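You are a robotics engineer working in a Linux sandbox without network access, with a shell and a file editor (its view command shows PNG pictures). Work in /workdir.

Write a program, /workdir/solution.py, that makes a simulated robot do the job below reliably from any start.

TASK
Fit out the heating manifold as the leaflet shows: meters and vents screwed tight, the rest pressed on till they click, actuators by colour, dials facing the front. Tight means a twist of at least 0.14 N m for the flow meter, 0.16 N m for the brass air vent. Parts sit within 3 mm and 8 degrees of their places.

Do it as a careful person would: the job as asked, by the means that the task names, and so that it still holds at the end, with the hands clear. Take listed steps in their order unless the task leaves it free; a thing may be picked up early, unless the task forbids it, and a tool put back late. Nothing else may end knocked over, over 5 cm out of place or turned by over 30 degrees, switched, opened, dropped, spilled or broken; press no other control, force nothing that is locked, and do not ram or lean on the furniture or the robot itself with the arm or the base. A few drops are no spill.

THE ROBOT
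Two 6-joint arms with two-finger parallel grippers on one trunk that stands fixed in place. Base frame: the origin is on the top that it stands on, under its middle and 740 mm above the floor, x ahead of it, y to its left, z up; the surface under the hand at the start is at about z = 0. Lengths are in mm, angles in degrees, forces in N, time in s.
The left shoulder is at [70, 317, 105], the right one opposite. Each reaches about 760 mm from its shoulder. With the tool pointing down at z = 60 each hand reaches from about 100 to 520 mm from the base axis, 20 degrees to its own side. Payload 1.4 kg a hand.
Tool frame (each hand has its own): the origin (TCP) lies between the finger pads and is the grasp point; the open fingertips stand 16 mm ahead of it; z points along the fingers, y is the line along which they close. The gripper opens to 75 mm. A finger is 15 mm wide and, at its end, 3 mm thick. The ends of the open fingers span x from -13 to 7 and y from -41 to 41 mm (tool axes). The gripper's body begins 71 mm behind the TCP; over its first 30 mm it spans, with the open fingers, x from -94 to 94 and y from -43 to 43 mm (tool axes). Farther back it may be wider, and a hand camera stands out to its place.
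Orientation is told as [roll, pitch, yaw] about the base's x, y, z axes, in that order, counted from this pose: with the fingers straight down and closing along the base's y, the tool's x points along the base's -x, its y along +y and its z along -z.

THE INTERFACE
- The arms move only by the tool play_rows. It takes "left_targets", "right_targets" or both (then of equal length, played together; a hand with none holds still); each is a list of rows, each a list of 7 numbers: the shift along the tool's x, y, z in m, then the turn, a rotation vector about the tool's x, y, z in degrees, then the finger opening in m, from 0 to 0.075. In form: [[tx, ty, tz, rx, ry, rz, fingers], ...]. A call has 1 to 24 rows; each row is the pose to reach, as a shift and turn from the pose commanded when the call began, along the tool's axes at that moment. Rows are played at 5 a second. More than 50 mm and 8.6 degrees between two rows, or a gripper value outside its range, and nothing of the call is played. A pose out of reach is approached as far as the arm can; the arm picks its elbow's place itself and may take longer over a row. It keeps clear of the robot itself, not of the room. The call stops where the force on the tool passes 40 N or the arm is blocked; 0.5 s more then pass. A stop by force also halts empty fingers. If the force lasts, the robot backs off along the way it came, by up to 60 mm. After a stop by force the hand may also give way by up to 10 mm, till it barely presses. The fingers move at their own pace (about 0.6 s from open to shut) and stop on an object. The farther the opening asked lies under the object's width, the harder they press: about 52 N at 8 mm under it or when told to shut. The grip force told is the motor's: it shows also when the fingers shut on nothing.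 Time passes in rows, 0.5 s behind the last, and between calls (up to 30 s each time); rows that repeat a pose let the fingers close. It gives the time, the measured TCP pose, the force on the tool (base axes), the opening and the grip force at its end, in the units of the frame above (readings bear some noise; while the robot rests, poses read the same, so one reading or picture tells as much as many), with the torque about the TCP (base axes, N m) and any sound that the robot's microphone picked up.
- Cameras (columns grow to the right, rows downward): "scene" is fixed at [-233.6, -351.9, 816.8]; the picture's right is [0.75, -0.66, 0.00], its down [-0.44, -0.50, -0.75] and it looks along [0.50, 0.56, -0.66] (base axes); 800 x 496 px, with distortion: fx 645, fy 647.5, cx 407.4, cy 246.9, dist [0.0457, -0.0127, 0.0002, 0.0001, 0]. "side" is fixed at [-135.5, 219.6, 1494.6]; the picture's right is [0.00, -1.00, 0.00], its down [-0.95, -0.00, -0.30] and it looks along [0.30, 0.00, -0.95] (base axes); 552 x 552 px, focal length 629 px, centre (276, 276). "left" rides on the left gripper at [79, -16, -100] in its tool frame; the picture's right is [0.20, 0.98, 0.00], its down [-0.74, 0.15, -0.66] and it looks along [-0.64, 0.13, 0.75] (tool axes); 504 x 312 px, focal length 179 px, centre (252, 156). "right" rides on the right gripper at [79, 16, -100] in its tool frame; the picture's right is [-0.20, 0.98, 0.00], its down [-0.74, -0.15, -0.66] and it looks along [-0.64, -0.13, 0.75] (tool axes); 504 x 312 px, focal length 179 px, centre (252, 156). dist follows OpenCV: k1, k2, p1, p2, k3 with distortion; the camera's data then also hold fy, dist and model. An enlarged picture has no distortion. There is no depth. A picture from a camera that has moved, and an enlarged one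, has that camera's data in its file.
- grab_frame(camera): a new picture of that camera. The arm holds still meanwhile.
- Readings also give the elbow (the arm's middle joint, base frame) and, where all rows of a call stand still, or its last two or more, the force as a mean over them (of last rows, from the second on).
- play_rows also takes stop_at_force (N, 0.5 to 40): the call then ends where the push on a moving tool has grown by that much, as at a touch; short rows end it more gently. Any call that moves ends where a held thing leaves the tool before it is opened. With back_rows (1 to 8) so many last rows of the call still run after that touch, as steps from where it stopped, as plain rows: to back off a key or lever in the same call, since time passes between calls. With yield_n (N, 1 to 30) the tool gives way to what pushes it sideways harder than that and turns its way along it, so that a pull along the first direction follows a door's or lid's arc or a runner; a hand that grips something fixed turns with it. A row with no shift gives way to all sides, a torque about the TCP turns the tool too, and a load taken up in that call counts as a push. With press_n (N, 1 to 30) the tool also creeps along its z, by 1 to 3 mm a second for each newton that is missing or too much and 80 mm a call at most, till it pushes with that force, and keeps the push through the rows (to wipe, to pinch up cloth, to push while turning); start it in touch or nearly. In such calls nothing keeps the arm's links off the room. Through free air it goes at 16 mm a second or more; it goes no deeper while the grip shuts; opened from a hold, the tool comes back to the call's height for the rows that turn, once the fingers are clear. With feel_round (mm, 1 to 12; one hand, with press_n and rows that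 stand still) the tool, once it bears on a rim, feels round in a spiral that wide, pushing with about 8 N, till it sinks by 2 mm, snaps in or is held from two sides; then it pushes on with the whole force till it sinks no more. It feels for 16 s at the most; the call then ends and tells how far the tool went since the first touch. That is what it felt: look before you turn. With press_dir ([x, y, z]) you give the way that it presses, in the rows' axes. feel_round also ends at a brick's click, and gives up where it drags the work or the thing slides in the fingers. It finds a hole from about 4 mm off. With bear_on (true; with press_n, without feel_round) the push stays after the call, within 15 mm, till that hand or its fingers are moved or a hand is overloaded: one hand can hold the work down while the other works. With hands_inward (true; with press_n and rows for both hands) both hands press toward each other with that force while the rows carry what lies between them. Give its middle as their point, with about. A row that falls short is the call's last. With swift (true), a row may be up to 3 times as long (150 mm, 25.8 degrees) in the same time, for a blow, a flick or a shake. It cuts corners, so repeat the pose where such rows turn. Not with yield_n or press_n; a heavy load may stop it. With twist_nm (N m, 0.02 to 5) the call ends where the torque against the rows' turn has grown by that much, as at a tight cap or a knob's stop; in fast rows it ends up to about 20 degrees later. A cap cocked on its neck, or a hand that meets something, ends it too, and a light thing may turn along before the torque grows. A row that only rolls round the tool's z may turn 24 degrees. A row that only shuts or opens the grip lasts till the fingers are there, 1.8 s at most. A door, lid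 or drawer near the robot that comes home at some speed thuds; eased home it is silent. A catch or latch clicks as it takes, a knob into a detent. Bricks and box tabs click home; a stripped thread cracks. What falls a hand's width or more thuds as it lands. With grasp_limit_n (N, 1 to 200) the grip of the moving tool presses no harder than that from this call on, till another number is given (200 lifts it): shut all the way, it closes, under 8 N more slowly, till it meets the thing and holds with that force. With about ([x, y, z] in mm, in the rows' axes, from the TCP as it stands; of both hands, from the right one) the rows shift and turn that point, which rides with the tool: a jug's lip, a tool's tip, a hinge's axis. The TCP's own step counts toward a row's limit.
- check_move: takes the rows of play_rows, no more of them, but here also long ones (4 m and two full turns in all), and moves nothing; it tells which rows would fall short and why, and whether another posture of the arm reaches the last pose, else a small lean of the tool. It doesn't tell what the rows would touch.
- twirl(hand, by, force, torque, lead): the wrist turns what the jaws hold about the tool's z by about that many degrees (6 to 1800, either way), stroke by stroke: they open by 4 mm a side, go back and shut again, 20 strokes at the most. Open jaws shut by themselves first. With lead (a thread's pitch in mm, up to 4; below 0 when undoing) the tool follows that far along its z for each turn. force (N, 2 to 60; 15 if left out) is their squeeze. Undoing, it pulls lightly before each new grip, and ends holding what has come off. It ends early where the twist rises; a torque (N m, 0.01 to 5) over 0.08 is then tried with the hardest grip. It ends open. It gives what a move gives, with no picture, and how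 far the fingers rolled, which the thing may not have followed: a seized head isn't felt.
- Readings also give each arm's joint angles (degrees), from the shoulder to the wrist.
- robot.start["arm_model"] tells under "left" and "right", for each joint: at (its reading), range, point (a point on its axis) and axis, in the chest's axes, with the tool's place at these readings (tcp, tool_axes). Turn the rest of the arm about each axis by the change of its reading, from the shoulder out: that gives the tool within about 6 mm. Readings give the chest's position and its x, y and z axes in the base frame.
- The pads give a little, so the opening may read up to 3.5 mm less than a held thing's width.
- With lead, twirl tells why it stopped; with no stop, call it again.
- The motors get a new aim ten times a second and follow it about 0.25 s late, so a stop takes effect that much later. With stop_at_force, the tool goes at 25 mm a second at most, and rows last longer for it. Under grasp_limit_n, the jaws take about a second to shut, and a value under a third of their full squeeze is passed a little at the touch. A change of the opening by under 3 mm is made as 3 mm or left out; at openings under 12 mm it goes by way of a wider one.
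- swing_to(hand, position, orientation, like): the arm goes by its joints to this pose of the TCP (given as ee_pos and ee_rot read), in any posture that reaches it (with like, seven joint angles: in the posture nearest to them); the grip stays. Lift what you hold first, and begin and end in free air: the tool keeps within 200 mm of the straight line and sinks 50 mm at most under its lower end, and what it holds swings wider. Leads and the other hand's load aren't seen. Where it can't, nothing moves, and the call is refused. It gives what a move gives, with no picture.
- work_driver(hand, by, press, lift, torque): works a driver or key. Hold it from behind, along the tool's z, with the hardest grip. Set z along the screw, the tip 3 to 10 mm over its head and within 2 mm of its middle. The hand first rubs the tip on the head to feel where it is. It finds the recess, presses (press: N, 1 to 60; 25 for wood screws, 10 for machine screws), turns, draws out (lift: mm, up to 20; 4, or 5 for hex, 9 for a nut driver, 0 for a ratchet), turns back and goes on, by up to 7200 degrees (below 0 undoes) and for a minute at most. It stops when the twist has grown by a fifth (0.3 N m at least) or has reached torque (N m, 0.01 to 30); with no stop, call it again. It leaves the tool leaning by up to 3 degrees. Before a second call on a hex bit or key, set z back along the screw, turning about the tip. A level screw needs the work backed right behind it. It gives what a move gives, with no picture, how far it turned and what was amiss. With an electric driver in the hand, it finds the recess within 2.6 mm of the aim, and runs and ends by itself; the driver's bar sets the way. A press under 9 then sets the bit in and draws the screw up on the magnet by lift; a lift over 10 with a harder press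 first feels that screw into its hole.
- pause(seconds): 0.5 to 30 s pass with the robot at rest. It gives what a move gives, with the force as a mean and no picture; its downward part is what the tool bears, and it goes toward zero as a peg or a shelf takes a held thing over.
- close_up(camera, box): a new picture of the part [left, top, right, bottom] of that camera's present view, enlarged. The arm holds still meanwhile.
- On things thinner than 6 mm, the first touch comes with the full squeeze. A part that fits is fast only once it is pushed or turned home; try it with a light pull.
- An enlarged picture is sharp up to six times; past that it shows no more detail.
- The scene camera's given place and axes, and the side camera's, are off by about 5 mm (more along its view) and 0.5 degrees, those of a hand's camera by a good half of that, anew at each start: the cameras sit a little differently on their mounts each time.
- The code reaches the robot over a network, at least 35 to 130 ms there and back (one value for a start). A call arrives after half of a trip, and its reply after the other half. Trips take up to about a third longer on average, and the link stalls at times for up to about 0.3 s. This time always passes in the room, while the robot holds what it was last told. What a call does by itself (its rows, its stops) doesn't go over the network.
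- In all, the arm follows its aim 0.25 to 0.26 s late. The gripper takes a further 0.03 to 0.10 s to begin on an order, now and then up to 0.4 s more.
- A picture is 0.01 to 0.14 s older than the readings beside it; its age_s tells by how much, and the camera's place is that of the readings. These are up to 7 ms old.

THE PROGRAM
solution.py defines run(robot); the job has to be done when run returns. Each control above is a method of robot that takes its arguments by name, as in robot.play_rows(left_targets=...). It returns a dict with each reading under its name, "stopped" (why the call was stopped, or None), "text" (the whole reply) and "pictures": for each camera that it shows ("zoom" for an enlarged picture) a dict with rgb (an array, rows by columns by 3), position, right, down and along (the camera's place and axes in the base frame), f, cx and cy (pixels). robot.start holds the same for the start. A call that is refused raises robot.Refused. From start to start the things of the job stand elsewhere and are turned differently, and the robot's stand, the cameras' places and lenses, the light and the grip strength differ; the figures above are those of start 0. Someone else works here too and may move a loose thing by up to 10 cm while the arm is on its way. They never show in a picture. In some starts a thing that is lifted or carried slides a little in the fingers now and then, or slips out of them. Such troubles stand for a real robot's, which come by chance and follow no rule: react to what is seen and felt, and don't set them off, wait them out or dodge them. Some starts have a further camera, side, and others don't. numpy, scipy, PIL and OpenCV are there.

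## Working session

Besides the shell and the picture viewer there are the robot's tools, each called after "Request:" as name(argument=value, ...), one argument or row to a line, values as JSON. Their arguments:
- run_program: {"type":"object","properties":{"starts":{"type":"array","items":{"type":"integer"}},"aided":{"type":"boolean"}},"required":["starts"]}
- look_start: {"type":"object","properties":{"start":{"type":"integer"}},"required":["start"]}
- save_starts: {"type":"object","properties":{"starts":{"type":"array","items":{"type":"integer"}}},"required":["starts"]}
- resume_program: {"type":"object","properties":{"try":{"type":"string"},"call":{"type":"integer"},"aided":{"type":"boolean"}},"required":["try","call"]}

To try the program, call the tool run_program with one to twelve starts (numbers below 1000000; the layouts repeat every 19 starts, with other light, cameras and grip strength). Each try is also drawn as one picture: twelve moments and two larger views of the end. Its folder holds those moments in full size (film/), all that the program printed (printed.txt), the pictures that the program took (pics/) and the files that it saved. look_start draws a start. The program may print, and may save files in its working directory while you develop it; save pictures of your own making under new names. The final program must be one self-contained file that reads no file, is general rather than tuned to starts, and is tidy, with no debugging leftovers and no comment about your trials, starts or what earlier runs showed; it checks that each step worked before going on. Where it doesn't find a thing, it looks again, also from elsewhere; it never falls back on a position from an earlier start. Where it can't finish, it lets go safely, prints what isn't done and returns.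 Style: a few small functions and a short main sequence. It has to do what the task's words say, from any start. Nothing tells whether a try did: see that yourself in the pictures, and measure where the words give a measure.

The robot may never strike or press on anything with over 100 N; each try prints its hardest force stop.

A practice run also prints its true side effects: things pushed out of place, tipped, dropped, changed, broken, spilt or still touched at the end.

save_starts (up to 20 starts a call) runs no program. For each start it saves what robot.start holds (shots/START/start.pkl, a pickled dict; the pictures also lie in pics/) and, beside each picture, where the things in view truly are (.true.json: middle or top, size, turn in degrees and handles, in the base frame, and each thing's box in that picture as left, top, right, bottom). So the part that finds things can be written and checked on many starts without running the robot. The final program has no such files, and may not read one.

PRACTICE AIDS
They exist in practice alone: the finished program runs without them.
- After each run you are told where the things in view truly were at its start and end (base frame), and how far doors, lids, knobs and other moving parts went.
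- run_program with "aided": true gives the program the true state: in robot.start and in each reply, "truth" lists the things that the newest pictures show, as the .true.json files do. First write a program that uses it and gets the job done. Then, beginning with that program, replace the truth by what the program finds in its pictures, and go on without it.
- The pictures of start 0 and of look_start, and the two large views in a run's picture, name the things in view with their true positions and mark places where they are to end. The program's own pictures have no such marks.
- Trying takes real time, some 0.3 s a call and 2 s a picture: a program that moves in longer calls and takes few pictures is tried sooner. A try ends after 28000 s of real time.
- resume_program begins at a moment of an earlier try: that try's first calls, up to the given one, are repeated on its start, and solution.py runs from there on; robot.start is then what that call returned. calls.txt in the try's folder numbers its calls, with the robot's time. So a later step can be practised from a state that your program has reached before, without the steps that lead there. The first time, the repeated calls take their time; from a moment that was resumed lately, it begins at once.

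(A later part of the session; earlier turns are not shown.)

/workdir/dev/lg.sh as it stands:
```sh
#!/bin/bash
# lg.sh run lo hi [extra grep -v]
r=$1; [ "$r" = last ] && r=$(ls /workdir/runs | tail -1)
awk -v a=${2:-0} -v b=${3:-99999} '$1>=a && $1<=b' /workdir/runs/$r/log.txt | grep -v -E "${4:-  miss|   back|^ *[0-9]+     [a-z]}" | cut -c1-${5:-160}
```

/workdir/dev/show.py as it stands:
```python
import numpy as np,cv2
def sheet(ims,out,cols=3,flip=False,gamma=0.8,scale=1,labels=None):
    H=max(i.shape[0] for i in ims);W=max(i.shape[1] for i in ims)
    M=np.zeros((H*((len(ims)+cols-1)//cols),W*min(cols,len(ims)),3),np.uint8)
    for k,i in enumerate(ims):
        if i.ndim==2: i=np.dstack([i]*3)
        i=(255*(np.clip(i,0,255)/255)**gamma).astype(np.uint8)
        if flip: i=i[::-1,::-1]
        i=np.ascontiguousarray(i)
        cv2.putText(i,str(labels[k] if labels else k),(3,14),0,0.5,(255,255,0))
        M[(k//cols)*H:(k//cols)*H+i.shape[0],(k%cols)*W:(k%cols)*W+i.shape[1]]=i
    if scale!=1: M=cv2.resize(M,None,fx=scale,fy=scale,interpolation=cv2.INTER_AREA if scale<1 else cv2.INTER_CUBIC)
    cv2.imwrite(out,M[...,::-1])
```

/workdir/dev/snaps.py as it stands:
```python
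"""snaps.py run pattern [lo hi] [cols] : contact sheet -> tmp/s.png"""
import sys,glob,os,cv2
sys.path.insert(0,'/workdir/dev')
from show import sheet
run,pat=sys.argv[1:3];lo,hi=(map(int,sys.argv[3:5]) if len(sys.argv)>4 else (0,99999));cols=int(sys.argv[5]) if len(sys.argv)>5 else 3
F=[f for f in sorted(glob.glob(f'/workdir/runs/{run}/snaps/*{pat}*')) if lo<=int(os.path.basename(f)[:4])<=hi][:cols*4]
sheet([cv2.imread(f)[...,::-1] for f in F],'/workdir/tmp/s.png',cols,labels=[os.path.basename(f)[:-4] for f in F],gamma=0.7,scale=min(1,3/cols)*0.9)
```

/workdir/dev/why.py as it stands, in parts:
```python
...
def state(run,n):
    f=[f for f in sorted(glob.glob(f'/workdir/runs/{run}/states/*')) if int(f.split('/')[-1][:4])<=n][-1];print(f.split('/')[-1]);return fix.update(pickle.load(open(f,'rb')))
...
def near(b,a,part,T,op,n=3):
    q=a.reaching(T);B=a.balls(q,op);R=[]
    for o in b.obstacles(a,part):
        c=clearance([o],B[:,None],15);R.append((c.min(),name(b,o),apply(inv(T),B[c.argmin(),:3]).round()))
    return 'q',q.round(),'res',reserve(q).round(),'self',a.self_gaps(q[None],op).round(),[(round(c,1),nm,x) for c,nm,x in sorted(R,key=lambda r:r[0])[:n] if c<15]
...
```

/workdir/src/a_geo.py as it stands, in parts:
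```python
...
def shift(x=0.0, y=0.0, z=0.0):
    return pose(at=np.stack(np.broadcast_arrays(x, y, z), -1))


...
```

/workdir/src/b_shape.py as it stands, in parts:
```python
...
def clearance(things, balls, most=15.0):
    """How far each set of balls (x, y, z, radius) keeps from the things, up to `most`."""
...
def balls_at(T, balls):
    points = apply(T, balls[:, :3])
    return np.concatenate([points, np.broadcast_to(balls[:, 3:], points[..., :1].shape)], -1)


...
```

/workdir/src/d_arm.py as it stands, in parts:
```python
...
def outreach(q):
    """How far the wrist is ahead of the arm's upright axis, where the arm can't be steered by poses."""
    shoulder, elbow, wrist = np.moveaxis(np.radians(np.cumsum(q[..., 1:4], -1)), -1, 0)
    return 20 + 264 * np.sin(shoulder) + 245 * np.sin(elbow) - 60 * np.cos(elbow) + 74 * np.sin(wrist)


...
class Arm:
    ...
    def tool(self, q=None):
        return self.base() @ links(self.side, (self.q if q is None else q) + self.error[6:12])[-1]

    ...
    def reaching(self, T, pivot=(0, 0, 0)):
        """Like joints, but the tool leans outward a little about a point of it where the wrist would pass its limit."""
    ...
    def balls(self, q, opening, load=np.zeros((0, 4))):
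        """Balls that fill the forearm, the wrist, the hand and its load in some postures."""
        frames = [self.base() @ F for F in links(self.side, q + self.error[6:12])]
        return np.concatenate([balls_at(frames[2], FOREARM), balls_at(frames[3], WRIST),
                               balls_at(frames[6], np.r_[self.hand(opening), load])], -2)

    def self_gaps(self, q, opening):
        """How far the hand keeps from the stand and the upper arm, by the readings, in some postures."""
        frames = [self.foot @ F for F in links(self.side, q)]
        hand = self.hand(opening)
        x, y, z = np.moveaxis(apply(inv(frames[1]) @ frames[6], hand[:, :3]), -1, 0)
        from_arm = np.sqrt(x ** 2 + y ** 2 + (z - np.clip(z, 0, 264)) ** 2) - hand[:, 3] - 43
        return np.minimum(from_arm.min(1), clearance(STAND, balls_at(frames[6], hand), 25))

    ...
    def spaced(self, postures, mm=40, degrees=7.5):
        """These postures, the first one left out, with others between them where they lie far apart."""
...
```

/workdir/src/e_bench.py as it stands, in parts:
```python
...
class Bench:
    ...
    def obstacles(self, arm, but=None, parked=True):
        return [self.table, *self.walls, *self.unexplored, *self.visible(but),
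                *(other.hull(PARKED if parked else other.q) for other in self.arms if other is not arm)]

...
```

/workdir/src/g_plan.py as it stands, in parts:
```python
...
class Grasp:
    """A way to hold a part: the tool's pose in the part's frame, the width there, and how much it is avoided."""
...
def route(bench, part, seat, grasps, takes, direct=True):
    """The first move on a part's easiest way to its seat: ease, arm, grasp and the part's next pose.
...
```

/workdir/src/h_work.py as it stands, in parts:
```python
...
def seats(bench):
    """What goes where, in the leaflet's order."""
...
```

```bash
cd /workdir; cat src/h_work.py
```

```text
from g_plan import *
# ---------------------------------------------------------------- looking closely


def about(point, T):
    """The motion T as made about a point."""
    return shift(*point) @ T @ shift(*-point)


def inspect(bench, arm, part):
    """Fits a loose part's pose to close pictures. If they don't show it, it is lost; but not twice running."""
    others, seen = [*bench.visible(part), arm.gripper()], Thing(part.solids, part.T)
    x, y, yaw = grid(range(-12, 13, 2), range(-12, 13, 2), [0] if all_round(part, part.T) else range(-20, 21, 5))
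    poses, whole = shift(x, y) @ about(part.centre(), rz(yaw)) @ part.T, arm.look()
    seen.T = poses[(rate_poses(whole, seen, poses, 2, others, 3) - np.hypot(x, y) / 400).argmax()]
    view = arm.zoom(seen.corners())
    seen.T, support = refine([view], seen, [4, 3, 2, 1, 0.7], [4, 4, 2.5, 0.3, 0.3, 8], others)
    gained, most = colour_evidence(whole, seen, bench.visible(part))
    log("  inspect", part.name, support, gained / most, seen.centre() - part.centre(), to_twist(seen.T @ inv(part.T))[3:])  # DBG
    snap("inspect " + part.name, view, [seen], others)  # DBG
    if support > (0.4 if gained > 0 else 0.6):
        part.T, part.doubted = seen.T, False
    elif not part.doubted:
        raise Lost(f"the {part.name} is not where it was")


def see_held(arm):
    """Fits the held part's pose in the fingers to close pictures."""
    part, tool = arm.held, arm.tool()
    others, whole = [arm.gripper()], arm.look()
    x, z, pitch = grid(range(-8, 9, 2), range(-8, 13, 2), range(-28, 29, 4))
    poses = tool @ shift(x, 0, z) @ about(np.array([0, 0, 6.0]), ry(pitch)) @ arm.hold
    rates = rate_poses(whole, Thing(part.lifted_solids, part.T), poses, 1.5, others, 3) - np.sqrt(x ** 2 + z ** 2 + pitch ** 2 / 4) / 120
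    guesses = np.array([part.T, poses[np.where(pitch == 0, rates, -9).argmax()], poses[rates.argmax()]])
    view = arm.zoom(apply(guesses, part.points).reshape(-1, 3))
    fits = [refine([view], Thing(part.lifted_solids, T), [3, 2, 1, 0.7], [2, 1.5, 2, 1.5, 4, 1.5], others, tool) for T in guesses]
    T, support = max(fits, key=lambda fit: fit[1] - angle_between(fit[0][:3, 2], part.T[:3, 2]) / 100)
    log("  held", support, to_twist(inv(tool) @ T @ inv(arm.hold)), "of", *[f[1] for f in fits], pitch[rates.argmax()])  # DBG
    snap("held " + part.name, view, [Thing(part.lifted_solids, T)], others)  # DBG
    if support > 0.35:
        part.T, arm.hold = T, inv(tool) @ T


def see_seat(bench, arm, seat):
    """Corrects the arm's place by close pictures of the manifold round a seat."""
    views = [arm.zoom(seat[:3, 3] + box((-50, 0, 50), (-70, 0, 70), (-15, 25)), 0), arm.look()]
    others = [arm.gripper(), *(part for part in bench.parts if part.seated or part is arm.held)]
    T, support = refine(views, bench.manifold, [5, 3, 2, 1, 0.7], [4, 4, 4, 0.4, 0.4, 0.4], others)
    log("  seat", support, apply(T @ inv(bench.manifold.T), seat[:3, 3]) - seat[:3, 3])  # DBG
    snap("seat", views[0], [Thing(bench.manifold.solids, T)], others)  # DBG
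    if support < 0.4:
        raise Setback("the manifold is not seen well")
    arm.local = bench.manifold.T @ inv(T) @ arm.local
    arm.take(arm.reply)


def search(bench, part, near):
    """Looks for a part round a place, then all over the bench."""
    for arm in bench.arms:
        arm.grip(75)
    x, y = np.mgrid[-120:121:20, -120:121:20]
    views, part.T = [], None
    for points, most, trust in ((np.dstack([x + near[0], y + near[1], 0 * x + 10]), 4, 0), (cells(bench, 10, 12), 14, 0.3)):
        tour(bench, points, views, most, 1)
        locate(bench, views, [part], trust)
        if part.T is not None:
            return


# ---------------------------------------------------------------- moving the parts


class Lost(Setback):
    """The part in work is not where it was thought to be."""


def close_on(arm, part, grasp, T):
    """Brings the open fingers round a part along the tool, and grips it."""
    back = max(BACK, lift_of(part, part.T) - 15)
    arm.way_out = T @ shift(z=-back)
    arm.settle(T @ shift(z=12 - back), arm.way_out, 1.2)
    arm.line(T, 4)
    log("   at", to_twist(inv(T) @ arm.tool()))  # DBG
    if (inv(T) @ arm.tool())[2, 3] < -9:
        raise Setback("the fingers are held up")
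    arm.grip(0)
    log("  grip", arm.width, "for", grasp.width, arm.reply[arm.name + "_grasp_force"])  # DBG
    if not -6 < arm.width - grasp.width < 4:
        raise (Setback if part.seated and arm.width > 5 else Lost)(f"the fingers missed the {part.name}")
    arm.held, arm.hold, arm.grasp, arm.taken_at = part, inv(T) @ part.T, grasp, T


def release(arm):
    """Lets go of the held part where it is and takes the fingers away."""
    part, arm.held = arm.held, None
    T = arm.tool()
    arm.grip(opening_for(arm.grasp.width, part.T))
    arm.way_out = T @ shift(z=-max(BACK, lift_of(part, part.T) - 15))
    arm.withdraw()


def pick(bench, part, arm, grasp, T):
    tool, before = inv(part.T) @ T, part.T
    arm.grip(opening_for(grasp.width, part.T))
    bench.travel(arm, arm.reaching(T @ shift(z=-BACK - 5)))
    inspect(bench, arm, part)
    if norm(apply(before, part.middle) - part.centre()) > 9 or angle_between(before[:3, 2], part.T[:3, 2]) > 12:
        raise Setback(f"the {part.name} has shifted")
    T, lift = part.T @ tool, lift_of(part, part.T)
    close_on(arm, part, grasp, T)
    arm.way_out = shift(z=lift) @ T if lift else arm.way_out
    arm.withdraw()
    see_held(arm)


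def drag(bench, part, arm, T, move):
    """Draws a part over the table with the shut fingers set on it."""
    arm.grip(0, 10)
    bench.travel(arm, arm.reaching(T @ shift(z=-BACK)))
    before = part.centre()
    inspect(bench, arm, part)
    T = shift(*(part.centre() - before)) @ T
    arm.way_out = T @ shift(z=-BACK)
    arm.settle(T @ shift(z=-8), T @ shift(z=-22), 1.5)
    arm.line(shift(z=-7) @ T, 3)
    start = apply(arm.tool(), arm.point())
    arm.line(move @ shift(z=-7) @ T, 4)
    gone = apply(arm.tool(), arm.point()) - start
    log("  dragged", gone, "for", move[:3, 3], "z", arm.tool()[2, 3] - T[2, 3], arm.reply[arm.name + "_ft_force"])  # DBG
    part.T = shift(*gone[:2]) @ part.T
    arm.lead = np.zeros(6)
    arm.play([arm.q])
    arm.way_out = shift(z=8) @ arm.tool() @ shift(z=-BACK)
    arm.withdraw()
    inspect(bench, arm, part)


def set_down(bench, arm, P):
    part, T = arm.held, P @ inv(arm.hold)
    bench.travel(arm, arm.reaching(T @ shift(z=-BACK)))
    see_held(arm)
    T = P @ inv(arm.hold)
    arm.settle(shift(z=10) @ T, shift(z=22) @ T, 2)
    arm.line(shift(z=-2.5) @ T, 3)
    log("  down", to_twist(inv(P) @ part.T))  # DBG
    part.T = shift(*(part.T - P)[:2, 3]) @ P
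    release(arm)


def put_back(bench, arm):
    """Leaves the held part where it was taken."""
    T = shift(z=3) @ arm.taken_at
    above = shift(z=25) @ T if racked(T @ arm.hold) else T @ shift(z=-BACK)
    bench.travel(arm, arm.reaching(above))
    arm.settle(between(above, T, 10)[0], above, 2)
    arm.line(T, 3)
    arm.held.T = arm.taken_at @ inv(arm.grasp.tool)
    release(arm)


def height(part, seat):
    return part.T[2, 3] - seat[2, 3]


def on_axis(part, seat, rise=0):
    """The pose of a part at a height over its seat, with the turn that it has."""
    return shift(z=rise) @ seat @ rz(heading((inv(seat) @ part.T)[:3, 0]))


def press(arm, seat, forces):
    """Presses the held part down with each force in turn for as long as it sinks, till it clicks."""
    part, lead = arm.held, arm.lead
    T = on_axis(part, seat) @ inv(arm.hold)
    for force in forces:
        before = np.inf
        while not arm.clicked and -8 < height(part, seat) < before - 3:
            before, arm.lead = height(part, seat), lead + arm.strain(force)
            arm.line(shift(z=before - 5) @ T, 3)
            log("   push", force, (part.T - seat)[:3, 3], arm.reply[arm.name + "_ft_force"])  # DBG
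    arm.lead = lead
    arm.line(shift(z=height(part, seat)) @ T, 4)


def put_on(bench, arm, seat):
    """Lines the held part up over its seat and lowers it till it is engaged."""
    part, edges = arm.held, EDGES[arm.held.kind]

    def above(rise):
        return shift(z=rise) @ seat @ inv(arm.hold)

    bench.bad_poses.append(above(0))
    bench.travel(arm, arm.reaching(above(lift_of(part, seat)), arm.point()))
    for nudge in (0, 1, -1, 2, -2):
        arm.way_out = above(lift_of(part, seat))
        arm.settle(above(edges[0] + 10), above(edges[0] + 22), 8)
        arm.lead = arm.aim - arm.q
        see_seat(bench, arm, seat)
        see_held(arm)
        aside = shift(*nudge * 1.2 * unit((arm.camera() - seat)[:2, 3]))
        for edge in edges:
            arm.settle(aside @ above(edge + 4), aside @ above(edge + 16), 0.6)
            arm.line(aside @ above(edge - 10), 3)
            log("  lowered", (part.T - seat)[:3, 3], "tilt", angle_between(part.T[:3, 2], UP), arm.reply[arm.name + "_ft_force"])  # DBG
            if height(part, seat) > edge - 4:
                break
        if part.kind in THREADED:
            part.seated = thread_caught(bench, arm, seat)
        else:
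            press(arm, seat, (0, 4, 7))
            log("  rests", (part.T - seat)[:3, 3])  # DBG
            part.seated = height(part, seat) < edges[-1] - 3.2
        if part.seated:
            return bench.bad_poses.pop()
        arm.withdraw()
    raise Setback(f"the {part.name} does not go on")


# ---------------------------------------------------------------- fastening

TIGHT, TURNING_GRIP = 0.22, dict(meter=44, vent=25)


def free_arc(bench, arm, seat):
    """How far the hand can turn the held part on its seat, either way from where it is."""
    grasp = Grasp(inv(arm.hold), arm.grasp.width)
    free = eases(bench, arm, arm.held, [on_axis(arm.held, seat)], [grasp], lifted=False)[0, 0]
    free = free > min(3, free[0] - 1)
    return [15 * sign * np.argmin(np.r_[free[::sign][sign > 0:][:12], False]) for sign in (1, -1)]


def swivel(arm, seat, T, start, end, **options):
    """Takes the tool along an arc about a seat's axis; the angles count from the pose T."""
    angles = np.linspace(start, end, int(abs(end - start) / 7) + 2)[1:]
    return arm.follow(about(seat[:3, 3], rz(angles)) @ T, **options)


def thread_caught(bench, arm, seat):
    """Gives a lowered part its first turn, and tries it with a light pull."""
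    part = arm.held
    swivel(arm, seat, arm.tool(arm.aim - arm.lead), 0, max(free_arc(bench, arm, seat)[1], -120))
    T, before = on_axis(part, seat, EDGES[part.kind][0]) @ inv(arm.hold), height(part, seat)
    log("  turned", (part.T - seat)[:3, 3], arm.reply[arm.name + "_wrist_torque"])  # DBG
    arm.way_out = shift(z=25) @ T
    arm.line(shift(z=14) @ T, 3)
    caught = height(part, seat) - before < 3.5
    log("  pulled", height(part, seat) - before, arm.reply[arm.name + "_ft_force"])  # DBG
    if caught:
        arm.line(T, 4)
    return caught


def regrasp(bench, part, seat):
    """Grips a part that is on its seat from above."""
    grasps = [grasp for grasp in GRASPS[part.kind] if grasp.steep and not grasp.cost]
    ease = np.array([eases(bench, arm, part, [part.T], grasps, lifted=False)[0] for arm in bench.arms])
    k, g, spin = np.unravel_index(ease.argmax(), ease.shape)
    take_seated(bench, bench.arms[k], part, grasps[g], part.T @ spins(part)[spin] @ grasps[g].tool)
    return bench.arms[k]


def take_seated(bench, arm, part, grasp, T):
    bench.bad_poses.append(T)
    arm.grip(opening_for(grasp.width, part.T))
    bench.travel(arm, arm.reaching(T @ shift(z=-max(BACK, lift_of(part, part.T) - 15))))
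    see_seat(bench, arm, part.T)
    close_on(arm, part, grasp, T)
    bench.bad_poses.pop()


def tighten(bench, arm, seat):
    """Screws the held part down, stroke by stroke, till two strokes running end at the twist that makes it tight."""
    part, angle, stops = arm.held, 0, 0
    start, end = free_arc(bench, arm, seat)
    start, end = min(start, max(end, -60) + 135), max(end, min(start, 60) - 135)
    T = on_axis(part, seat, 4) @ inv(arm.hold)
    log("  arc", start, end)  # DBG
    for _ in range(2400 // max(start - end, 30)):
        arm.held = None
        arm.grip(arm.grasp.width + 10)
        swivel(arm, seat, T, angle, start)
        log("   back", to_twist(inv(about(seat[:3, 3], rz(start)) @ T) @ arm.tool()))  # DBG
        arm.grip(0, TURNING_GRIP[part.kind])
        if arm.width < arm.grasp.width - 6:
            raise Lost(f"the {part.name} has left its port")
        arm.held = part
        stops = stops + 1 if swivel(arm, seat, T, start, end, twist_nm=TIGHT) else 0
        angle = heading((arm.tool() @ inv(T))[:3, 0])
        log("   stroke", _, stops, angle, arm.width, arm.reply[arm.name + "_wrist_torque"], arm.reply[arm.name + "_ft_force"])  # DBG
        if stops == 2:
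            return
    raise Setback(f"the {part.name} does not get tight")


def turn_dial(bench, part, seat):
    """Turns a dial in its socket till it is as the seat has it; gives the arm that holds it then."""
    grasps = [grasp for grasp in GRASPS["dial"] if grasp.tool[2, 2] < -0.7 and not grasp.cost]
    for _ in range(4):
        yaw, tries = heading((inv(seat) @ part.T)[:3, 0]), []
        for arm, end in product(bench.arms, (-yaw, 360 * np.sign(yaw) - yaw)):
            angles = np.linspace(0, end, 25)
            ease = np.minimum.accumulate(eases(bench, arm, part, part.T @ rz(angles), grasps, lifted=False))
            worth = np.minimum(ease, 5) * 100 + ease * 3 - abs(end - angles)[:, None, None] - abs(end) / 20
            k, g, spin = np.unravel_index(worth.argmax(), worth.shape)
            tries.append((worth.max(), arm, grasps[g], spins(part)[spin], angles[k], k == 24))
        _, arm, grasp, spin, angle, arrived = max(tries, key=lambda t: t[0])
        log("  turn dial", yaw, angle, _, GRASPS["dial"].index(grasp))  # DBG
        T = part.T @ spin @ grasp.tool
        take_seated(bench, arm, part, grasp, T)
        swivel(arm, seat, T, 0, angle, twist_nm=0.3)
        log("  turned", to_twist(inv(seat) @ part.T))  # DBG
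        if arrived or arm.clicked:
            return arm
        leave_seated(arm, seat)
    raise Setback("the dial can't be turned to the front")


def leave_seated(arm, seat):
    part = arm.held
    part.T = on_axis(part, seat, np.clip(height(part, seat), 0, 8))
    release(arm)


def fasten(bench, part, seat):
    """Screws or presses home a part that is on its seat."""
    arm = next((arm for arm in bench.arms if arm.held), None)
    if arm and not arm.clicked and (part.kind == "dial" or not arm.grasp.steep):
        arm = leave_seated(arm, seat)
    arm = arm or (turn_dial(bench, part, seat) if part.kind == "dial" else regrasp(bench, part, seat))
    if part.kind in THREADED:
        tighten(bench, arm, seat)
    else:
        press(arm, seat, (10, 17, 23, 28, 32))
    leave_seated(arm, seat)
    if part.kind not in THREADED and not arm.clicked:
        part.T = part.T @ rz(180)
        raise Setback(f"the {part.name} did not click")
    check_seated(bench, arm, part, seat)
    part.fitted = True


def check_seated(bench, arm, part, seat):
    see_seat(bench, arm, seat)
    part.T = on_axis(part, seat)
    view, others = arm.zoom(part.corners()), [*bench.visible(part), arm.gripper()]
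    T, support = refine([view], part, [4, 3, 2, 1, 0.7], [0.7, 0.7, 4, 1, 1, 6], others)
    log("  check", part.name, support, to_twist(inv(seat) @ T))  # DBG
    snap("check " + part.name, view, [Thing(part.solids, T)], others)  # DBG


# ---------------------------------------------------------------- the job


def seats(bench):
    """What goes where, in the leaflet's order."""
    front, rear = (bench.manifold.T @ bar for bar in BARS)
    return ([("meter", front @ shift(0, y, 86)) for y in PORTS]
            + [("collar", front @ shift(0, y, 83.2)) for y in PORTS]
            + [("vent", bar @ shift(0, VENT_Y, 86)) for bar in (front, rear)]
            + [(f"{colour} actuator", rear @ shift(0, y, 88.6)) for y, colour in zip(PORTS, bench.zones)]
            + [(f"{colour} handle", bar @ shift(0, VALVE_Y, 90.7) @ rz(90)) for colour, bar in (("blue", rear), ("red", front))]
            + [("dial", bar @ shift(0, DIAL_Y, 84.5)) for bar in (rear, front)])


def fetch(bench, part, seat):
    """Picks a part up, or first draws it into the open."""
    ease, *plan = plan_pick(bench, part, seat)
    log(" pick", part.name, part.centre(), ease, plan[0].name, GRASPS[part.kind].index(plan[1]))  # DBG
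    if ease < 4 and not lift_of(part, part.T):
        drag_ease, *drag_plan = plan_drag(bench, part)
        log(" drag", drag_ease)  # DBG
        if drag_ease > max(ease + 1, -2):
            return drag(bench, part, *drag_plan)
    if ease < -1:
        raise Lost(f"the {part.name} is out of reach")
    bench.bad_poses.append(plan[-1])
    pick(bench, part, *plan)
    bench.bad_poses.pop()


def deliver(bench, arm, seat):
    """Takes the held part to its seat, or to a place where it can be gripped better."""
    takes = np.array([[20 if other is arm else -99] for other in bench.arms])
    ease, _, _, P = route(bench, arm.held, seat, [Grasp(inv(arm.hold), arm.grasp.width)], takes)
    log(" deliver", ease, P[:3, 3])  # DBG
    if ease < -2:
        put_back(bench, arm)
        raise Setback("the part sits badly in the fingers")
    (put_on if P[2, 3] > 75 else set_down)(bench, arm, P)


def recover(bench, part, seat, trouble):
    """Frees the hands after a setback, and looks for the part if it is lost."""
    lost = isinstance(trouble, Lost)
    if lost and part.T is not None:
        bench.false_places.append(part.centre())
    for arm in bench.arms:
        with suppress(Setback):
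            if arm.held and (arm.width < arm.grasp.width - 6 or "left the tool" in str(trouble)):
                arm.held, lost = None, True
            if arm.held and part.seated:
                leave_seated(arm, seat)
            if not arm.held and arm.way_out is not None and arm.opening < 1 < arm.width:
                arm.grip(min(arm.width + 12, 75))
            arm.withdraw()
    if lost:
        part.seated, part.doubted = False, True
        with suppress(Setback):
            search(bench, part, seat[:3, 3] if part.T is None else part.centre())


def install(bench, name, seat):
    """Gets one part onto its seat and fast; tells whether that worked."""
    spare = [part for part in bench.parts if part.name == name and not part.fitted]
    part, setbacks = max(spare, key=lambda part: -99 if part.T is None else pick_ease(bench, part, part.T)), 0
    part = next((p for p in spare if p.seated or any(a.held is p for a in bench.arms)), part)  # DBG
    log("==", name)  # DBG
    for arm in bench.arms:
        arm.clicked = False
    for _ in range(24):
        holder = next((arm for arm in bench.arms if arm.held), None)
        keep(name, bench)  # DBG
        try:
            if part.T is None:
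                raise Lost(f"the {name} has not been seen")
            elif part.seated:
                fasten(bench, part, seat)
                return True
            elif holder:
                deliver(bench, holder, seat)
            else:
                fetch(bench, part, seat)
        except Setback as trouble:
            log("!! SETBACK", trouble)  # DBG
            recover(bench, part, seat, trouble)
            setbacks += 1
            if setbacks > 6:
                break
    return False
```

View /workdir/start0/pics/000_scene.png

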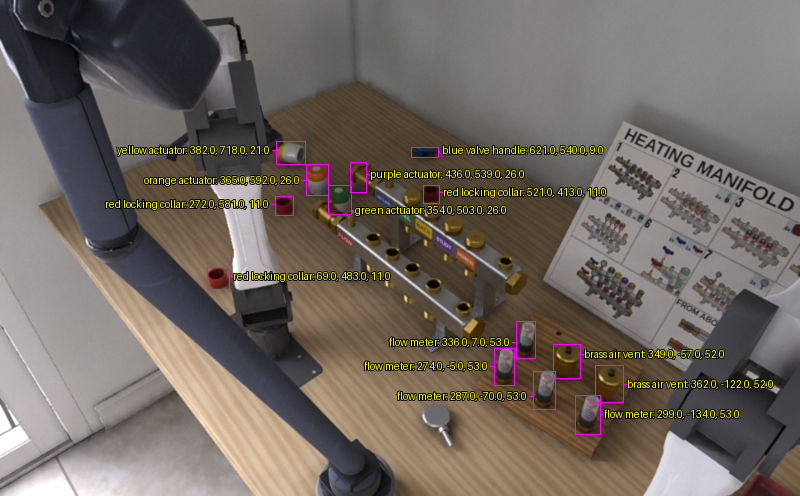

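```bash
cd /workdir; ls runs | tail -12; ls runs/043_start20 | head -20; dev/lg.sh 043_start20 2000 2060 | head -50; cat dev/sv.py; cat tmp/p4.py
```

```text
037_start0
037_start3
038_start2
038_start5
039_start5
040_start5
041_start5
042_start0
043_start19
043_start20
043_start22
043_start23
calls.txt
film
film.png
log.txt
pics
printed.txt
snaps
solution.py
states
2003   inspect green actuator 0.00 -0.64 [ 2.2 -8.8 -0.1] [-0.   0.  -0.4]
2003 !! SETBACK the green actuator is not where it was
2018   found green actuator [327. 530.  21.] 583.39
2018  pick green actuator [327.4 529.9  21.3] -102.53 right 14
2018  drag 1.74
2022   inspect green actuator 0.79 0.63 [-1.3 -1.   3.1] [-0.1  0.   2.1]
2028   dragged [12.7 51.2  0.9] for [11.3 64.   0. ] z -2.04 [-2.5, -4.1, 2.4]
2032   inspect green actuator 0.83 0.76 [ 6.2 -2.8  1.6] [-0.1  0.  -0.4]
2032  pick green actuator [345.  577.3  26. ] 8.20 left 9
2036   inspect green actuator 0.85 0.71 [ 0.   0.2 -0.3] [ 0. -0.  0.]
2041    at [-1.3 -1.  -5.2  0.5 -0.6  0.3]
2042   grip 40.60 for 42 52.70
2045   held 0.79 [ 2.2 -0.7  5.5 -0.   1.5 -0. ] of 0.79 0.79 0.79 0.00
2045  deliver 8.68 [247.5 174.1  21. ]
2045 !! SETBACK there is no free way
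2045  deliver 8.68 [247.5 174.1  21. ]
2045 !! SETBACK there is no free way
2045  deliver 8.68 [247.5 174.1  21. ]
2045 !! SETBACK there is no free way
2045  deliver 8.68 [247.5 174.1  21. ]
2045 !! SETBACK there is no free way
2045  deliver 8.68 [247.5 174.1  21. ]
2045 !! SETBACK there is no free way
2045  deliver 8.68 [247.5 174.1  21. ]
2045 !! SETBACK there is no free way
2045 == yellow actuator
2045  deliver 8.68 [247.5 174.1  21. ]
2045 !! SETBACK there is no free way
2045  deliver 8.68 [247.5 174.1  21. ]
2045 !! SETBACK there is no free way
2045  deliver 8.68 [247.5 174.1  21. ]
2045 !! SETBACK there is no free way
2045  deliver 8.68 [247.5 174.1  21. ]
2045 !! SETBACK there is no free way
2045  deliver 8.68 [247.5 174.1  21. ]
2045 !! SETBACK there is no free way
2045  deliver 8.68 [247.5 174.1  21. ]
2045 !! SETBACK there is no free way
2045  deliver 8.68 [247.5 174.1  21. ]
2045 !! SETBACK there is no free way
2045 == purple actuator
2045  deliver 8.68 [247.5 174.1  21. ]
2045 !! SETBACK there is no free way
2045  deliver 8.68 [247.5 174.1  21. ]
2045 !! SETBACK there is no free way
2045  deliver 8.68 [247.5 174.1  21. ]
2045 !! SETBACK there is no free way
2045  deliver 8.68 [247.5 174.1  21. ]
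2045 !! SETBACK there is no free way
2045  deliver 8.68 [247.5 174.1  21. ]
import sys,pickle,glob,json,time
sys.path[:0]=['/workdir/src','/workdir/dev']
from f_find import *
from show import sheet
import dbg
def load(f):
    b=pickle.load(open(f,'rb'))
    for v in b.views: v.smooth=cv2.GaussianBlur(v.rgb.astype(np.float32),(0,0),0.8)
    return b
def surveyed(s): return load(sorted(glob.glob(f'/workdir/runs/*_start{s}/states/*_survey.pkl'))[-1])
def topimg(b,h=14,views=None,k=2):
    P=cells(b,h);tot=0;W=1e-9
    for v in views or b.views:
        w=v.worth(P,[b.manifold]);tot=tot+w[...,None]*np.log(sample(v.smooth,v.project(P))+6);W=W+w
    im=np.clip(np.exp(tot/W[...,None])*1.3,0,255).astype(np.uint8)
    im[(W>0.003)!=cv2.erode((W>0.003)*1.0,np.ones((3,3)))]=(0,0,255);im[(W>0.1)!=cv2.erode((W>0.1)*1.0,np.ones((3,3)))]=(0,255,0)
    im=cv2.resize(im,None,fx=k,fy=k)
    for t in b.visible(b.manifold):
        for s in t.solids:
            u=(apply(inv(b.manifold.T)@t.T,s.points)-(-340,-640,0))[:,1::-1]/CELL*k+k/2
            cv2.polylines(im,[cv2.convexHull(u.astype(np.int32))],True,(0,255,255) if s.paint in('white','wood','mirror') else (255,255,255))
    return im[::-1,::-1]
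import sys;sys.path[:0]=['dev','tmp']
from p1 import *
def one(s):
    b=fresh(s);t0=time.time();out=[f'{p.name} missing' for p in b.parts if p.T is None]
    now={p:pick_ease(b,p,p.T) for p in b.parts if p.T is not None}
    for name,S in seats(b):
        c=[p for p in now if p.name==name and not p.fitted]
        if not c: continue
        p=max(c,key=lambda p:pick_ease(b,p,p.T));e=pick_ease(b,p,p.T);m=f"{p.name}@{apply(inv(b.manifold.T),p.centre())[:2].round()} now {now[p]:.0f} pick {e:.0f}";show=e<6;t1=time.time()
        if e<4:
            d=plan_drag(b,p);m+=f' | drag {d[0]:.0f}'
            if d[0]>max(e,0): m+=f' {d[3][:2,3].round()} tilt {np.degrees(np.arccos(-d[2][2,2])):.0f}';p.T=d[3]@p.T
        for k in range(4):
            e,arm,g,T=plan_pick(b,p,S)
            if e<-3: m+=' FAIL';show=True;break
            e2,_,_,P=route(b,p,S,[g],np.where([a is arm for a in b.arms],20,-99)[:,None])
            m+=f" | {arm.name[0]} g{GRASPS[p.kind].index(g)} {e:.0f}/{e2:.0f}";p.T=P;show|=e<6 or k>1
            if P[2,3]>75: break
        if show: out.append(m+f' t{time.time()-t1:.0f}')
        p.T=S;p.fitted=True
    return s,round(time.time()-t0),b.manifold.T[:2,3].round(),out
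if __name__=='__main__':
    for s,t,m,out in Pool(2).imap(one,[int(a) for a in sys.argv[1:]] or range(19)):
        print(s,t,m)
        for o in out: print('    ',o)
```

```bash
cd /workdir; cat > tmp/w1.py <<'E'
import sys;sys.path[:0]=['/workdir/dev']
from why import *
b=state('043_start20',2045)
a=next(a for a in b.arms if a.held);p=a.held
S=dict(seats(b))['green actuator']
takes=np.array([[20 if o is a else -99] for o in b.arms])
e,_,_,P=route(b,p,S,[Grasp(inv(a.hold),a.grasp.width)],takes)
print(e,P.round(2))
T=P@inv(a.hold)@shift(z=-BACK)
print('goal',near(b,a,p,T,a.opening))
print('start',near(b,a,p,a.tool(a.aim),a.opening))
goal=a.reaching(T);start=a.aim
load=balls_at(a.hold,p.balls);things=b.obstacles(a,p,False)
for a1,b1 in ((0,0),(10,10),(22,22),(36,36)):
    rise=np.array([0,-1,0,0,0,0]);r=[start+a1*rise,goal+b1*rise]
    path=np.r_[[start],a.spaced([start,*r,goal],20,6)]
    print(a1,b1);print(clearance(things,a.balls(path,a.opening,load),30).round());print(a.self_gaps(path,a.opening).round()+6);print((outreach(path)-30).round())
print([o.q.round() for o in b.arms], a.opening, a.width)
E
python tmp/w1.py
```

```text
2045_yellow_actuator.pkl
8.67723912635362 [[  0.4   0.8  -0.5 247.5]
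 [ -0.2  -0.4  -0.9 174.1]
 [ -0.9   0.5   0.   21. ]
 [  0.    0.    0.    1. ]]
goal ('q', array([ 58., -17., 133.,  53.,  98., -65.]), 'res', np.float64(35.0), 'self', array([25.]), [])
start ('q', array([-52.,  35.,  75.,  68.,  79.,  24.]), 'res', np.float64(20.0), 'self', array([25.]), [])
0 0
[ 12.  12.  -4. -16. -20. -19. -22. -23. -25. -24. -25. -26. -27. -27. -26. -25. -25. -23. -24. -23. -20. -22. -20. -21. -22. -27. -29. -28. -31. -24. -17. -11.  -5.   1.   7.  14.  14.]
[31. 31. 31. 31. 31. 31. 31. 31. 31. 31. 31. 31. 31. 31. 31. 31. 31. 31. 31. 31. 31. 31. 31. 31. 31. 31. 31. 31. 31. 31. 31. 31. 31. 31. 31. 31. 31.]
[395. 395. 389. 383. 378. 372. 366. 359. 353. 347. 341. 334. 328. 321. 315. 308. 301. 295. 288. 281. 274. 267. 261. 254. 247. 240. 233. 226. 219. 213. 206. 199. 192. 186. 179. 172. 172.]
10 10
[ 12.   5.  -3.  -3.  -1.  -7.  -9. -16. -14. -20. -20. -20. -20. -21. -21. -21. -20. -16. -16. -16. -17. -16. -12.  -6.  -4.  -6.  -7.  -6.  -7. -19. -19. -17. -20. -14.  -7.  -2.   4.  10.  14.  12.  14.]
[31. 31. 31. 31. 31. 31. 31. 31. 31. 31. 31. 31. 31. 31. 31. 31. 31. 31. 31. 31. 31. 31. 31. 31. 31. 31. 31. 31. 31. 31. 31. 31. 31. 31. 31. 31. 31. 31. 31. 31. 31.]
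[395. 389. 383. 376. 368. 362. 355. 349. 343. 337. 330. 324. 317. 311. 304. 297. 291. 284. 277. 271. 264. 257. 251. 244. 237. 231. 224. 217. 211. 204. 198. 191. 185. 178. 172. 166. 159. 153. 147. 161. 172.]
22 22
[ 12.   4.  -3.  -3.   2.  18.  18.  23.  30.  30.  30.  27.  21.  20.  24.  22.  23.  23.  25.  24.  22.  21.  24.  23.  21.  21.  13.   4.  -4.  -7.  -1.   3.   1.  -6.  -7. -10. -10.  -5.  -2.   5.  14.  25.  25.
  16.  12.  14.]
[31. 31. 31. 31. 31. 31. 31. 31. 31. 31. 31. 31. 31. 31. 31. 31. 31. 31. 31. 31. 31. 31. 31. 31. 31. 31. 31. 31. 31. 31. 31. 31. 31. 31. 31. 31. 31. 31. 31. 31. 31. 31. 31. 31. 31. 31.]
[395. 388. 381. 373. 364. 355. 344. 332. 320. 314. 307. 300. 294. 287. 280. 274. 267. 260. 253. 247. 240. 233. 227. 220. 213. 207. 200. 194. 187. 181. 175. 168. 162. 156. 150. 144. 139. 133. 127. 122. 116. 111. 129.
 145. 159. 172.]
36 36
[12.  2. -3. -3.  8. 19. 19. 30. 30. 30. 30. 30. 30. 30. 30. 30. 30. 30. 30. 30. 30. 30. 30. 30. 30. 30. 30. 30. 30. 30. 30. 30. 30. 30. 30. 30. 30. 30. 30. 30. 30. 30. 30. 30. 29. 26. 24. 24. 15. 12. 14.]
[31. 31. 31. 31. 31. 31. 31. 31. 31. 31. 31. 31. 31. 31. 31. 31. 31. 31. 31. 31. 31. 31. 31. 31. 31. 31. 31. 31. 31. 31. 31. 31. 31. 31. 31. 31. 31. 31. 31. 31. 31. 31. 31. 31. 31. 31. 31. 31. 31. 31. 31.]
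[395. 388. 380. 371. 361. 350. 338. 325. 311. 296. 280. 264. 247. 240. 233. 226. 219. 212. 205. 198. 191. 185. 178. 171. 165. 159. 152. 146. 140. 134. 128. 122. 116. 110. 105. 100.  94.  89.  84.  80.  75.  71.  66.
  62.  81.  99. 116. 132. 147. 160. 172.]
[array([-52.,  36.,  76.,  67.,  79.,  25.]), array([  1., -30.,  85.,  80.,  90.,   1.])] 0 40.6
```

```bash
cd /workdir; grep -h "  check" runs/03[6-9]*/log.txt runs/04*/log.txt | sed 's/^ *[0-9]* *check //' | sort | awk '{k=$1; if($2=="actuator"||$2=="handle")k=$2; print k" | "$0}' | sort | cut -c1-90 | awk '{c[$1]++; if(c[$1]<=14) print}' | head -90
```

```text
actuator | green actuator 0.82 [-0.3 -0.2  1.4  0.1  0.7  0.5]
actuator | green actuator 0.83 [ 0.2  0.   0.8 -0.1  0.3 15.1]
actuator | green actuator 0.84 [ -0.3  -0.1   1.6  -0.5   0.5 -74.6]
actuator | green actuator 0.93 [ -0.3  -0.2   1.4  -0.3   0.4 -45.3]
actuator | green actuator 0.94 [-0.5 -0.3  1.4  0.2  0.  44.9]
actuator | orange actuator 0.78 [-0.8 -0.4  2.9 -0.5 -0.6 44.1]
actuator | orange actuator 0.86 [ -0.1  -0.1   1.4   0.2   0.1 -75.9]
actuator | orange actuator 0.90 [  0.4  -0.2   0.2  -0.1   0.1 -61.2]
actuator | orange actuator 0.93 [ -0.2   0.2   1.    0.5  -0.2 -60.9]
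actuator | purple actuator 0.78 [ -0.5  -0.1   0.7   0.2  -0.1 -58.4]
actuator | purple actuator 0.79 [ -0.   -0.2   1.    0.2  -0.  -60.5]
actuator | purple actuator 0.80 [-1.1 -1.   2.5 -0.1 -0.7 -1.2]
actuator | purple actuator 0.84 [  -0.2    0.1    1.3   -0.6    0.4 -149.3]
actuator | purple actuator 0.95 [ -0.3  -0.    1.4   0.5  -0.3 -90.7]
collar | collar 0.41 [ 0.1 -0.1  2.5  0.5  0.  60.4]
collar | collar 0.45 [-0.4 -0.2  3.1  0.4  0.2 29.9]
collar | collar 0.47 [-0.1  0.3 -1.5 -0.3 -0.3 -0.4]
collar | collar 0.48 [ -0.3   0.1   0.2  -0.1   0.1 149.7]
collar | collar 0.54 [ -0.1  -0.1   0.6  -0.    0.2 -60.3]
collar | collar 0.56 [ -0.3  -0.3   0.1  -0.2  -0.5 164.6]
collar | collar 0.56 [-0.1  0.3 -2.  -0.4 -0.1 45.2]
collar | collar 0.67 [ -0.2  -0.3  -1.9   0.2  -0.1 -78.3]
collar | collar 0.71 [  -0.5    0.1    0.7   -0.2    0.1 -107.4]
dial | dial 0.63 [ 0.1 -0.1  1.4  0.   0.2 -0.9]
dial | dial 0.63 [ 0.5  0.1 -0.1 -0.   0.4 -3. ]
dial | dial 0.69 [-0.2 -0.   1.6 -0.   0.4 -1.4]
dial | dial 0.73 [ 0.9 -0.3  1.3 -0.1 -0.1  0.3]
handle | blue handle 0.60 [ 0.1  0.2 -0.5  0.9  0.2  1.9]
handle | blue handle 0.63 [-0.   0.2 -0.   0.3 -0.   0.5]
handle | blue handle 0.63 [-0.2  0.2  0.4 -0.6 -0.  -0.7]
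handle | blue handle 0.65 [0.  0.3 0.  0.5 0.3 0.2]
handle | blue handle 0.69 [-0.1 -0.4 -1.1 -1.2 -0.1  0.1]
handle | red handle 0.46 [-0.1  0.1  0.1 -0.7 -0.2  1.2]
handle | red handle 0.48 [0.1 0.1 0.8 0.3 0.4 1.2]
handle | red handle 0.53 [0.2 0.2 0.5 0.5 0.4 1.5]
handle | red handle 0.74 [ 0.2 -0.1  0.7  0.1  0.2 -0.6]
meter | meter 0.82 [ -0.1   0.5  -0.8   0.6   0.3 -26.2]
meter | meter 0.84 [-0.5 -0.7 -2.9 -0.5  0.7 37.7]
meter | meter 0.86 [ -0.2  -0.6  -1.4  -0.2   0.9 112.3]
meter | meter 0.88 [  0.    0.7  -1.1   0.6   0.4 -23. ]
meter | meter 0.88 [  0.2   0.5  -1.1   0.7   0.1 -32.3]
meter | meter 0.88 [ -0.1  -0.7  -1.3  -0.5   0.8 118.2]
meter | meter 0.88 [ -0.1  -0.7  -1.5  -0.5   0.9 118.3]
meter | meter 0.88 [ -0.2  -1.   -0.8  -0.6   0.9 133.9]
meter | meter 0.88 [-0.5 -0.5 -1.5  0.1  0.7 72.2]
meter | meter 0.89 [ -0.4  -0.6  -1.5   0.1   0.8 105.5]
meter | meter 0.89 [-0.2 -0.5 -1.6 -0.2  0.6 88.7]
meter | meter 0.90 [  0.1   0.9  -1.    1.   -0.1 -10.7]
meter | meter 0.90 [ -0.2   0.5  -1.1   0.5   0.6 -54.9]
meter | meter 0.90 [ 0.1  0.4 -0.8  0.3 -0.1 -6.8]
vent | vent 0.37 [ 0.2 -0.1  3.5 -0.7 -0.2 66. ]
vent | vent 0.38 [ -0.3   0.3  -0.    0.2   0.2 -24.6]
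vent | vent 0.63 [ -0.1   0.2   0.3  -0.4  -0.6 146.8]
vent | vent 0.71 [ -0.9  -0.1   0.6   0.3  -0.  149.9]
vent | vent 0.74 [  0.3  -0.7   0.6  -0.7  -0.1 132.1]
vent | vent 0.74 [-0.1  0.3  0.3  0.  -0.6 85.9]
vent | vent 0.75 [  -0.1    0.2    1.3   -0.4   -0.1 -101.8]
vent | vent 0.77 [-0.3 -0.3  0.8 -0.3 -0.2 28.2]
vent | vent 0.78 [-0.4  0.1  0.4  0.6 -0.4 84.8]
vent | vent 0.81 [ -0.4   0.    0.5  -0.   -0.2 101.3]
vent | vent 0.82 [-0.8 -0.1  0.8  0.4  0.  59.3]
```

```bash
cd /workdir; for r in 043_start19 043_start20 043_start22 043_start23; do echo == $r; grep -E "SETBACK|==" runs/$r/log.txt | sed 's/!! SETBACK//' | awk '{$1="";print}' | uniq -c | tr -s ' ' | tr '\n' ';' | cut -c1-2500; echo; done
```

```text
== 043_start19
 4 == meter; 1 == collar; 1 the collar is not where it was; 3 == collar; 2 == vent; 7 a pose is out of reach; 1 == green actuator; 1 == yellow actuator; 1 the yellow actuator has shifted; 1 == purple actuator; 1 == orange actuator; 1 == blue handle; 1 the blue handle is not where it was; 1 == red handle; 2 == dial;

== 043_start20
 4 == meter; 1 == collar; 1 the collar is not where it was; 2 == collar; 1 the collar is not where it was; 1 == collar; 2 == vent; 1 == green actuator; 1 the green actuator is not where it was; 6 there is no free way; 1 == yellow actuator; 7 there is no free way; 1 == purple actuator; 7 there is no free way; 1 == orange actuator; 7 there is no free way; 1 == blue handle; 7 there is no free way; 1 == red handle; 1 the red handle is not where it was; 2 == dial; 1 the dial is not where it was; 6 the fingers missed the dial;

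== 043_start22
 1 == meter; 1 the meter is not where it was; 2 the meter has not been seen; 1 the meter is out of reach; 2 the meter has not been seen; 1 the meter is out of reach; 1 == meter; 1 the meter is not where it was; 2 == meter; 1 == collar; 2 the fingers are held up; 1 == collar; 1 the collar is not where it was; 2 == collar; 2 == vent; 1 == green actuator; 1 == yellow actuator; 7 a pose is out of reach; 1 == purple actuator; 1 the purple actuator is not where it was; 1 == orange actuator; 1 == blue handle; 1 the fingers are held up; 1 == red handle; 1 the red handle is out of reach; 1 the fingers are held up; 1 the fingers missed the red handle; 2 the red handle is not where it was; 1 the red handle has shifted; 1 the red handle is not where it was; 1 == dial; 2 the dial is not where it was; 5 the fingers missed the dial; 1 == dial; 1 the fingers missed the dial; 1 the dial is not where it was;

== 043_start23
 4 == meter; 2 == collar; 1 the collar is not where it was; 2 == collar; 2 == vent; 1 == green actuator; 1 == yellow actuator; 1 == purple actuator; 1 the purple actuator is not where it was; 1 stopped in row 1 (left hand): the force on the tool passed its limit at 40 N (the readings are from after the stop); the commanded pose is now the measured one; 1 the purple actuator is not where it was; 1 == orange actuator; 7 a pose is out of reach; 1 == blue handle; 1 == red handle; 1 the red handle is not where it was; 2 the fingers are held up; 1 the fingers missed the red handle; 1 == dial; 1 a pose is out of reach; 2 the fingers missed the dial; 1 == dial; 2 the dial has shifted; 1 the dial is not where it was;
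```

```bash
cd /workdir; dev/lg.sh 043_start22 0 420 | grep -v -E "sight|  fit" | head -70 | cut -c1-130; cat runs/043_start22/printed.txt | tail -30 | cut -c1-250; python dev/snaps.py 043_start22 inspect 0 500 3
```

```text
   1 manifold 0.30 0.44 [ 285.1 -160. ]
 117 leaflet 0.33 [ 170. -380.    0.    0.    0.    2.]
 117 rack 1.38 0.53 [  31.8 -347.9   -0.3   -0.    -0.   -10. ]
 117   found blue handle [ 548. -115.    9.] 756.82
 117   found yellow actuator [323. 289.  22.] 523.24
 117   found green actuator [270. 118.  26.] 507.71
 117   found purple actuator [482.  64.  26.] 432.44
 117   found orange actuator [513. 207.  26.] 382.02
 117   found collar [428. 259.  16.] 302.99
 117   found collar [430. 258.  11.] 258.81
 117   found dial [ 158. -229.    7.] 232.03
 117   found collar [250. 342.  16.] 204.83
 117   found collar [188. 174.  15.] 199.94
 117   found dial [ 281. -349.    7.] 176.99
 117   found red handle [427. 260.  12.] 139.42
 117 == meter
 117  pick meter [ 253.4 -496.7   52.7] 12.00 right 3
 121   inspect meter 0.90 -0.02 [ 0.1 -1.   0.6] [ 0.  -0.2 -1.6]
 121 !! SETBACK the meter is not where it was
 212 !! SETBACK the meter has not been seen
 314 !! SETBACK the meter has not been seen
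 412   found meter [ 528. -774.   12.] 9.74
 412  pick meter [ 528.4 -773.6   11.7] -102.49 left 9
 412  drag -99
 412 !! SETBACK the meter is out of reach
0 FAILED 1 2 3 4 5 FAILED 6 FAILED 7 FAILED 8 9 10 11 FAILED 12 13 14 15 FAILED 16 FAILED 17 cpu 439 ['121 the meter is not where it was', '212 the meter has not been seen', '314 the meter has not been seen', '412 the meter is out of reach', '503 the
```

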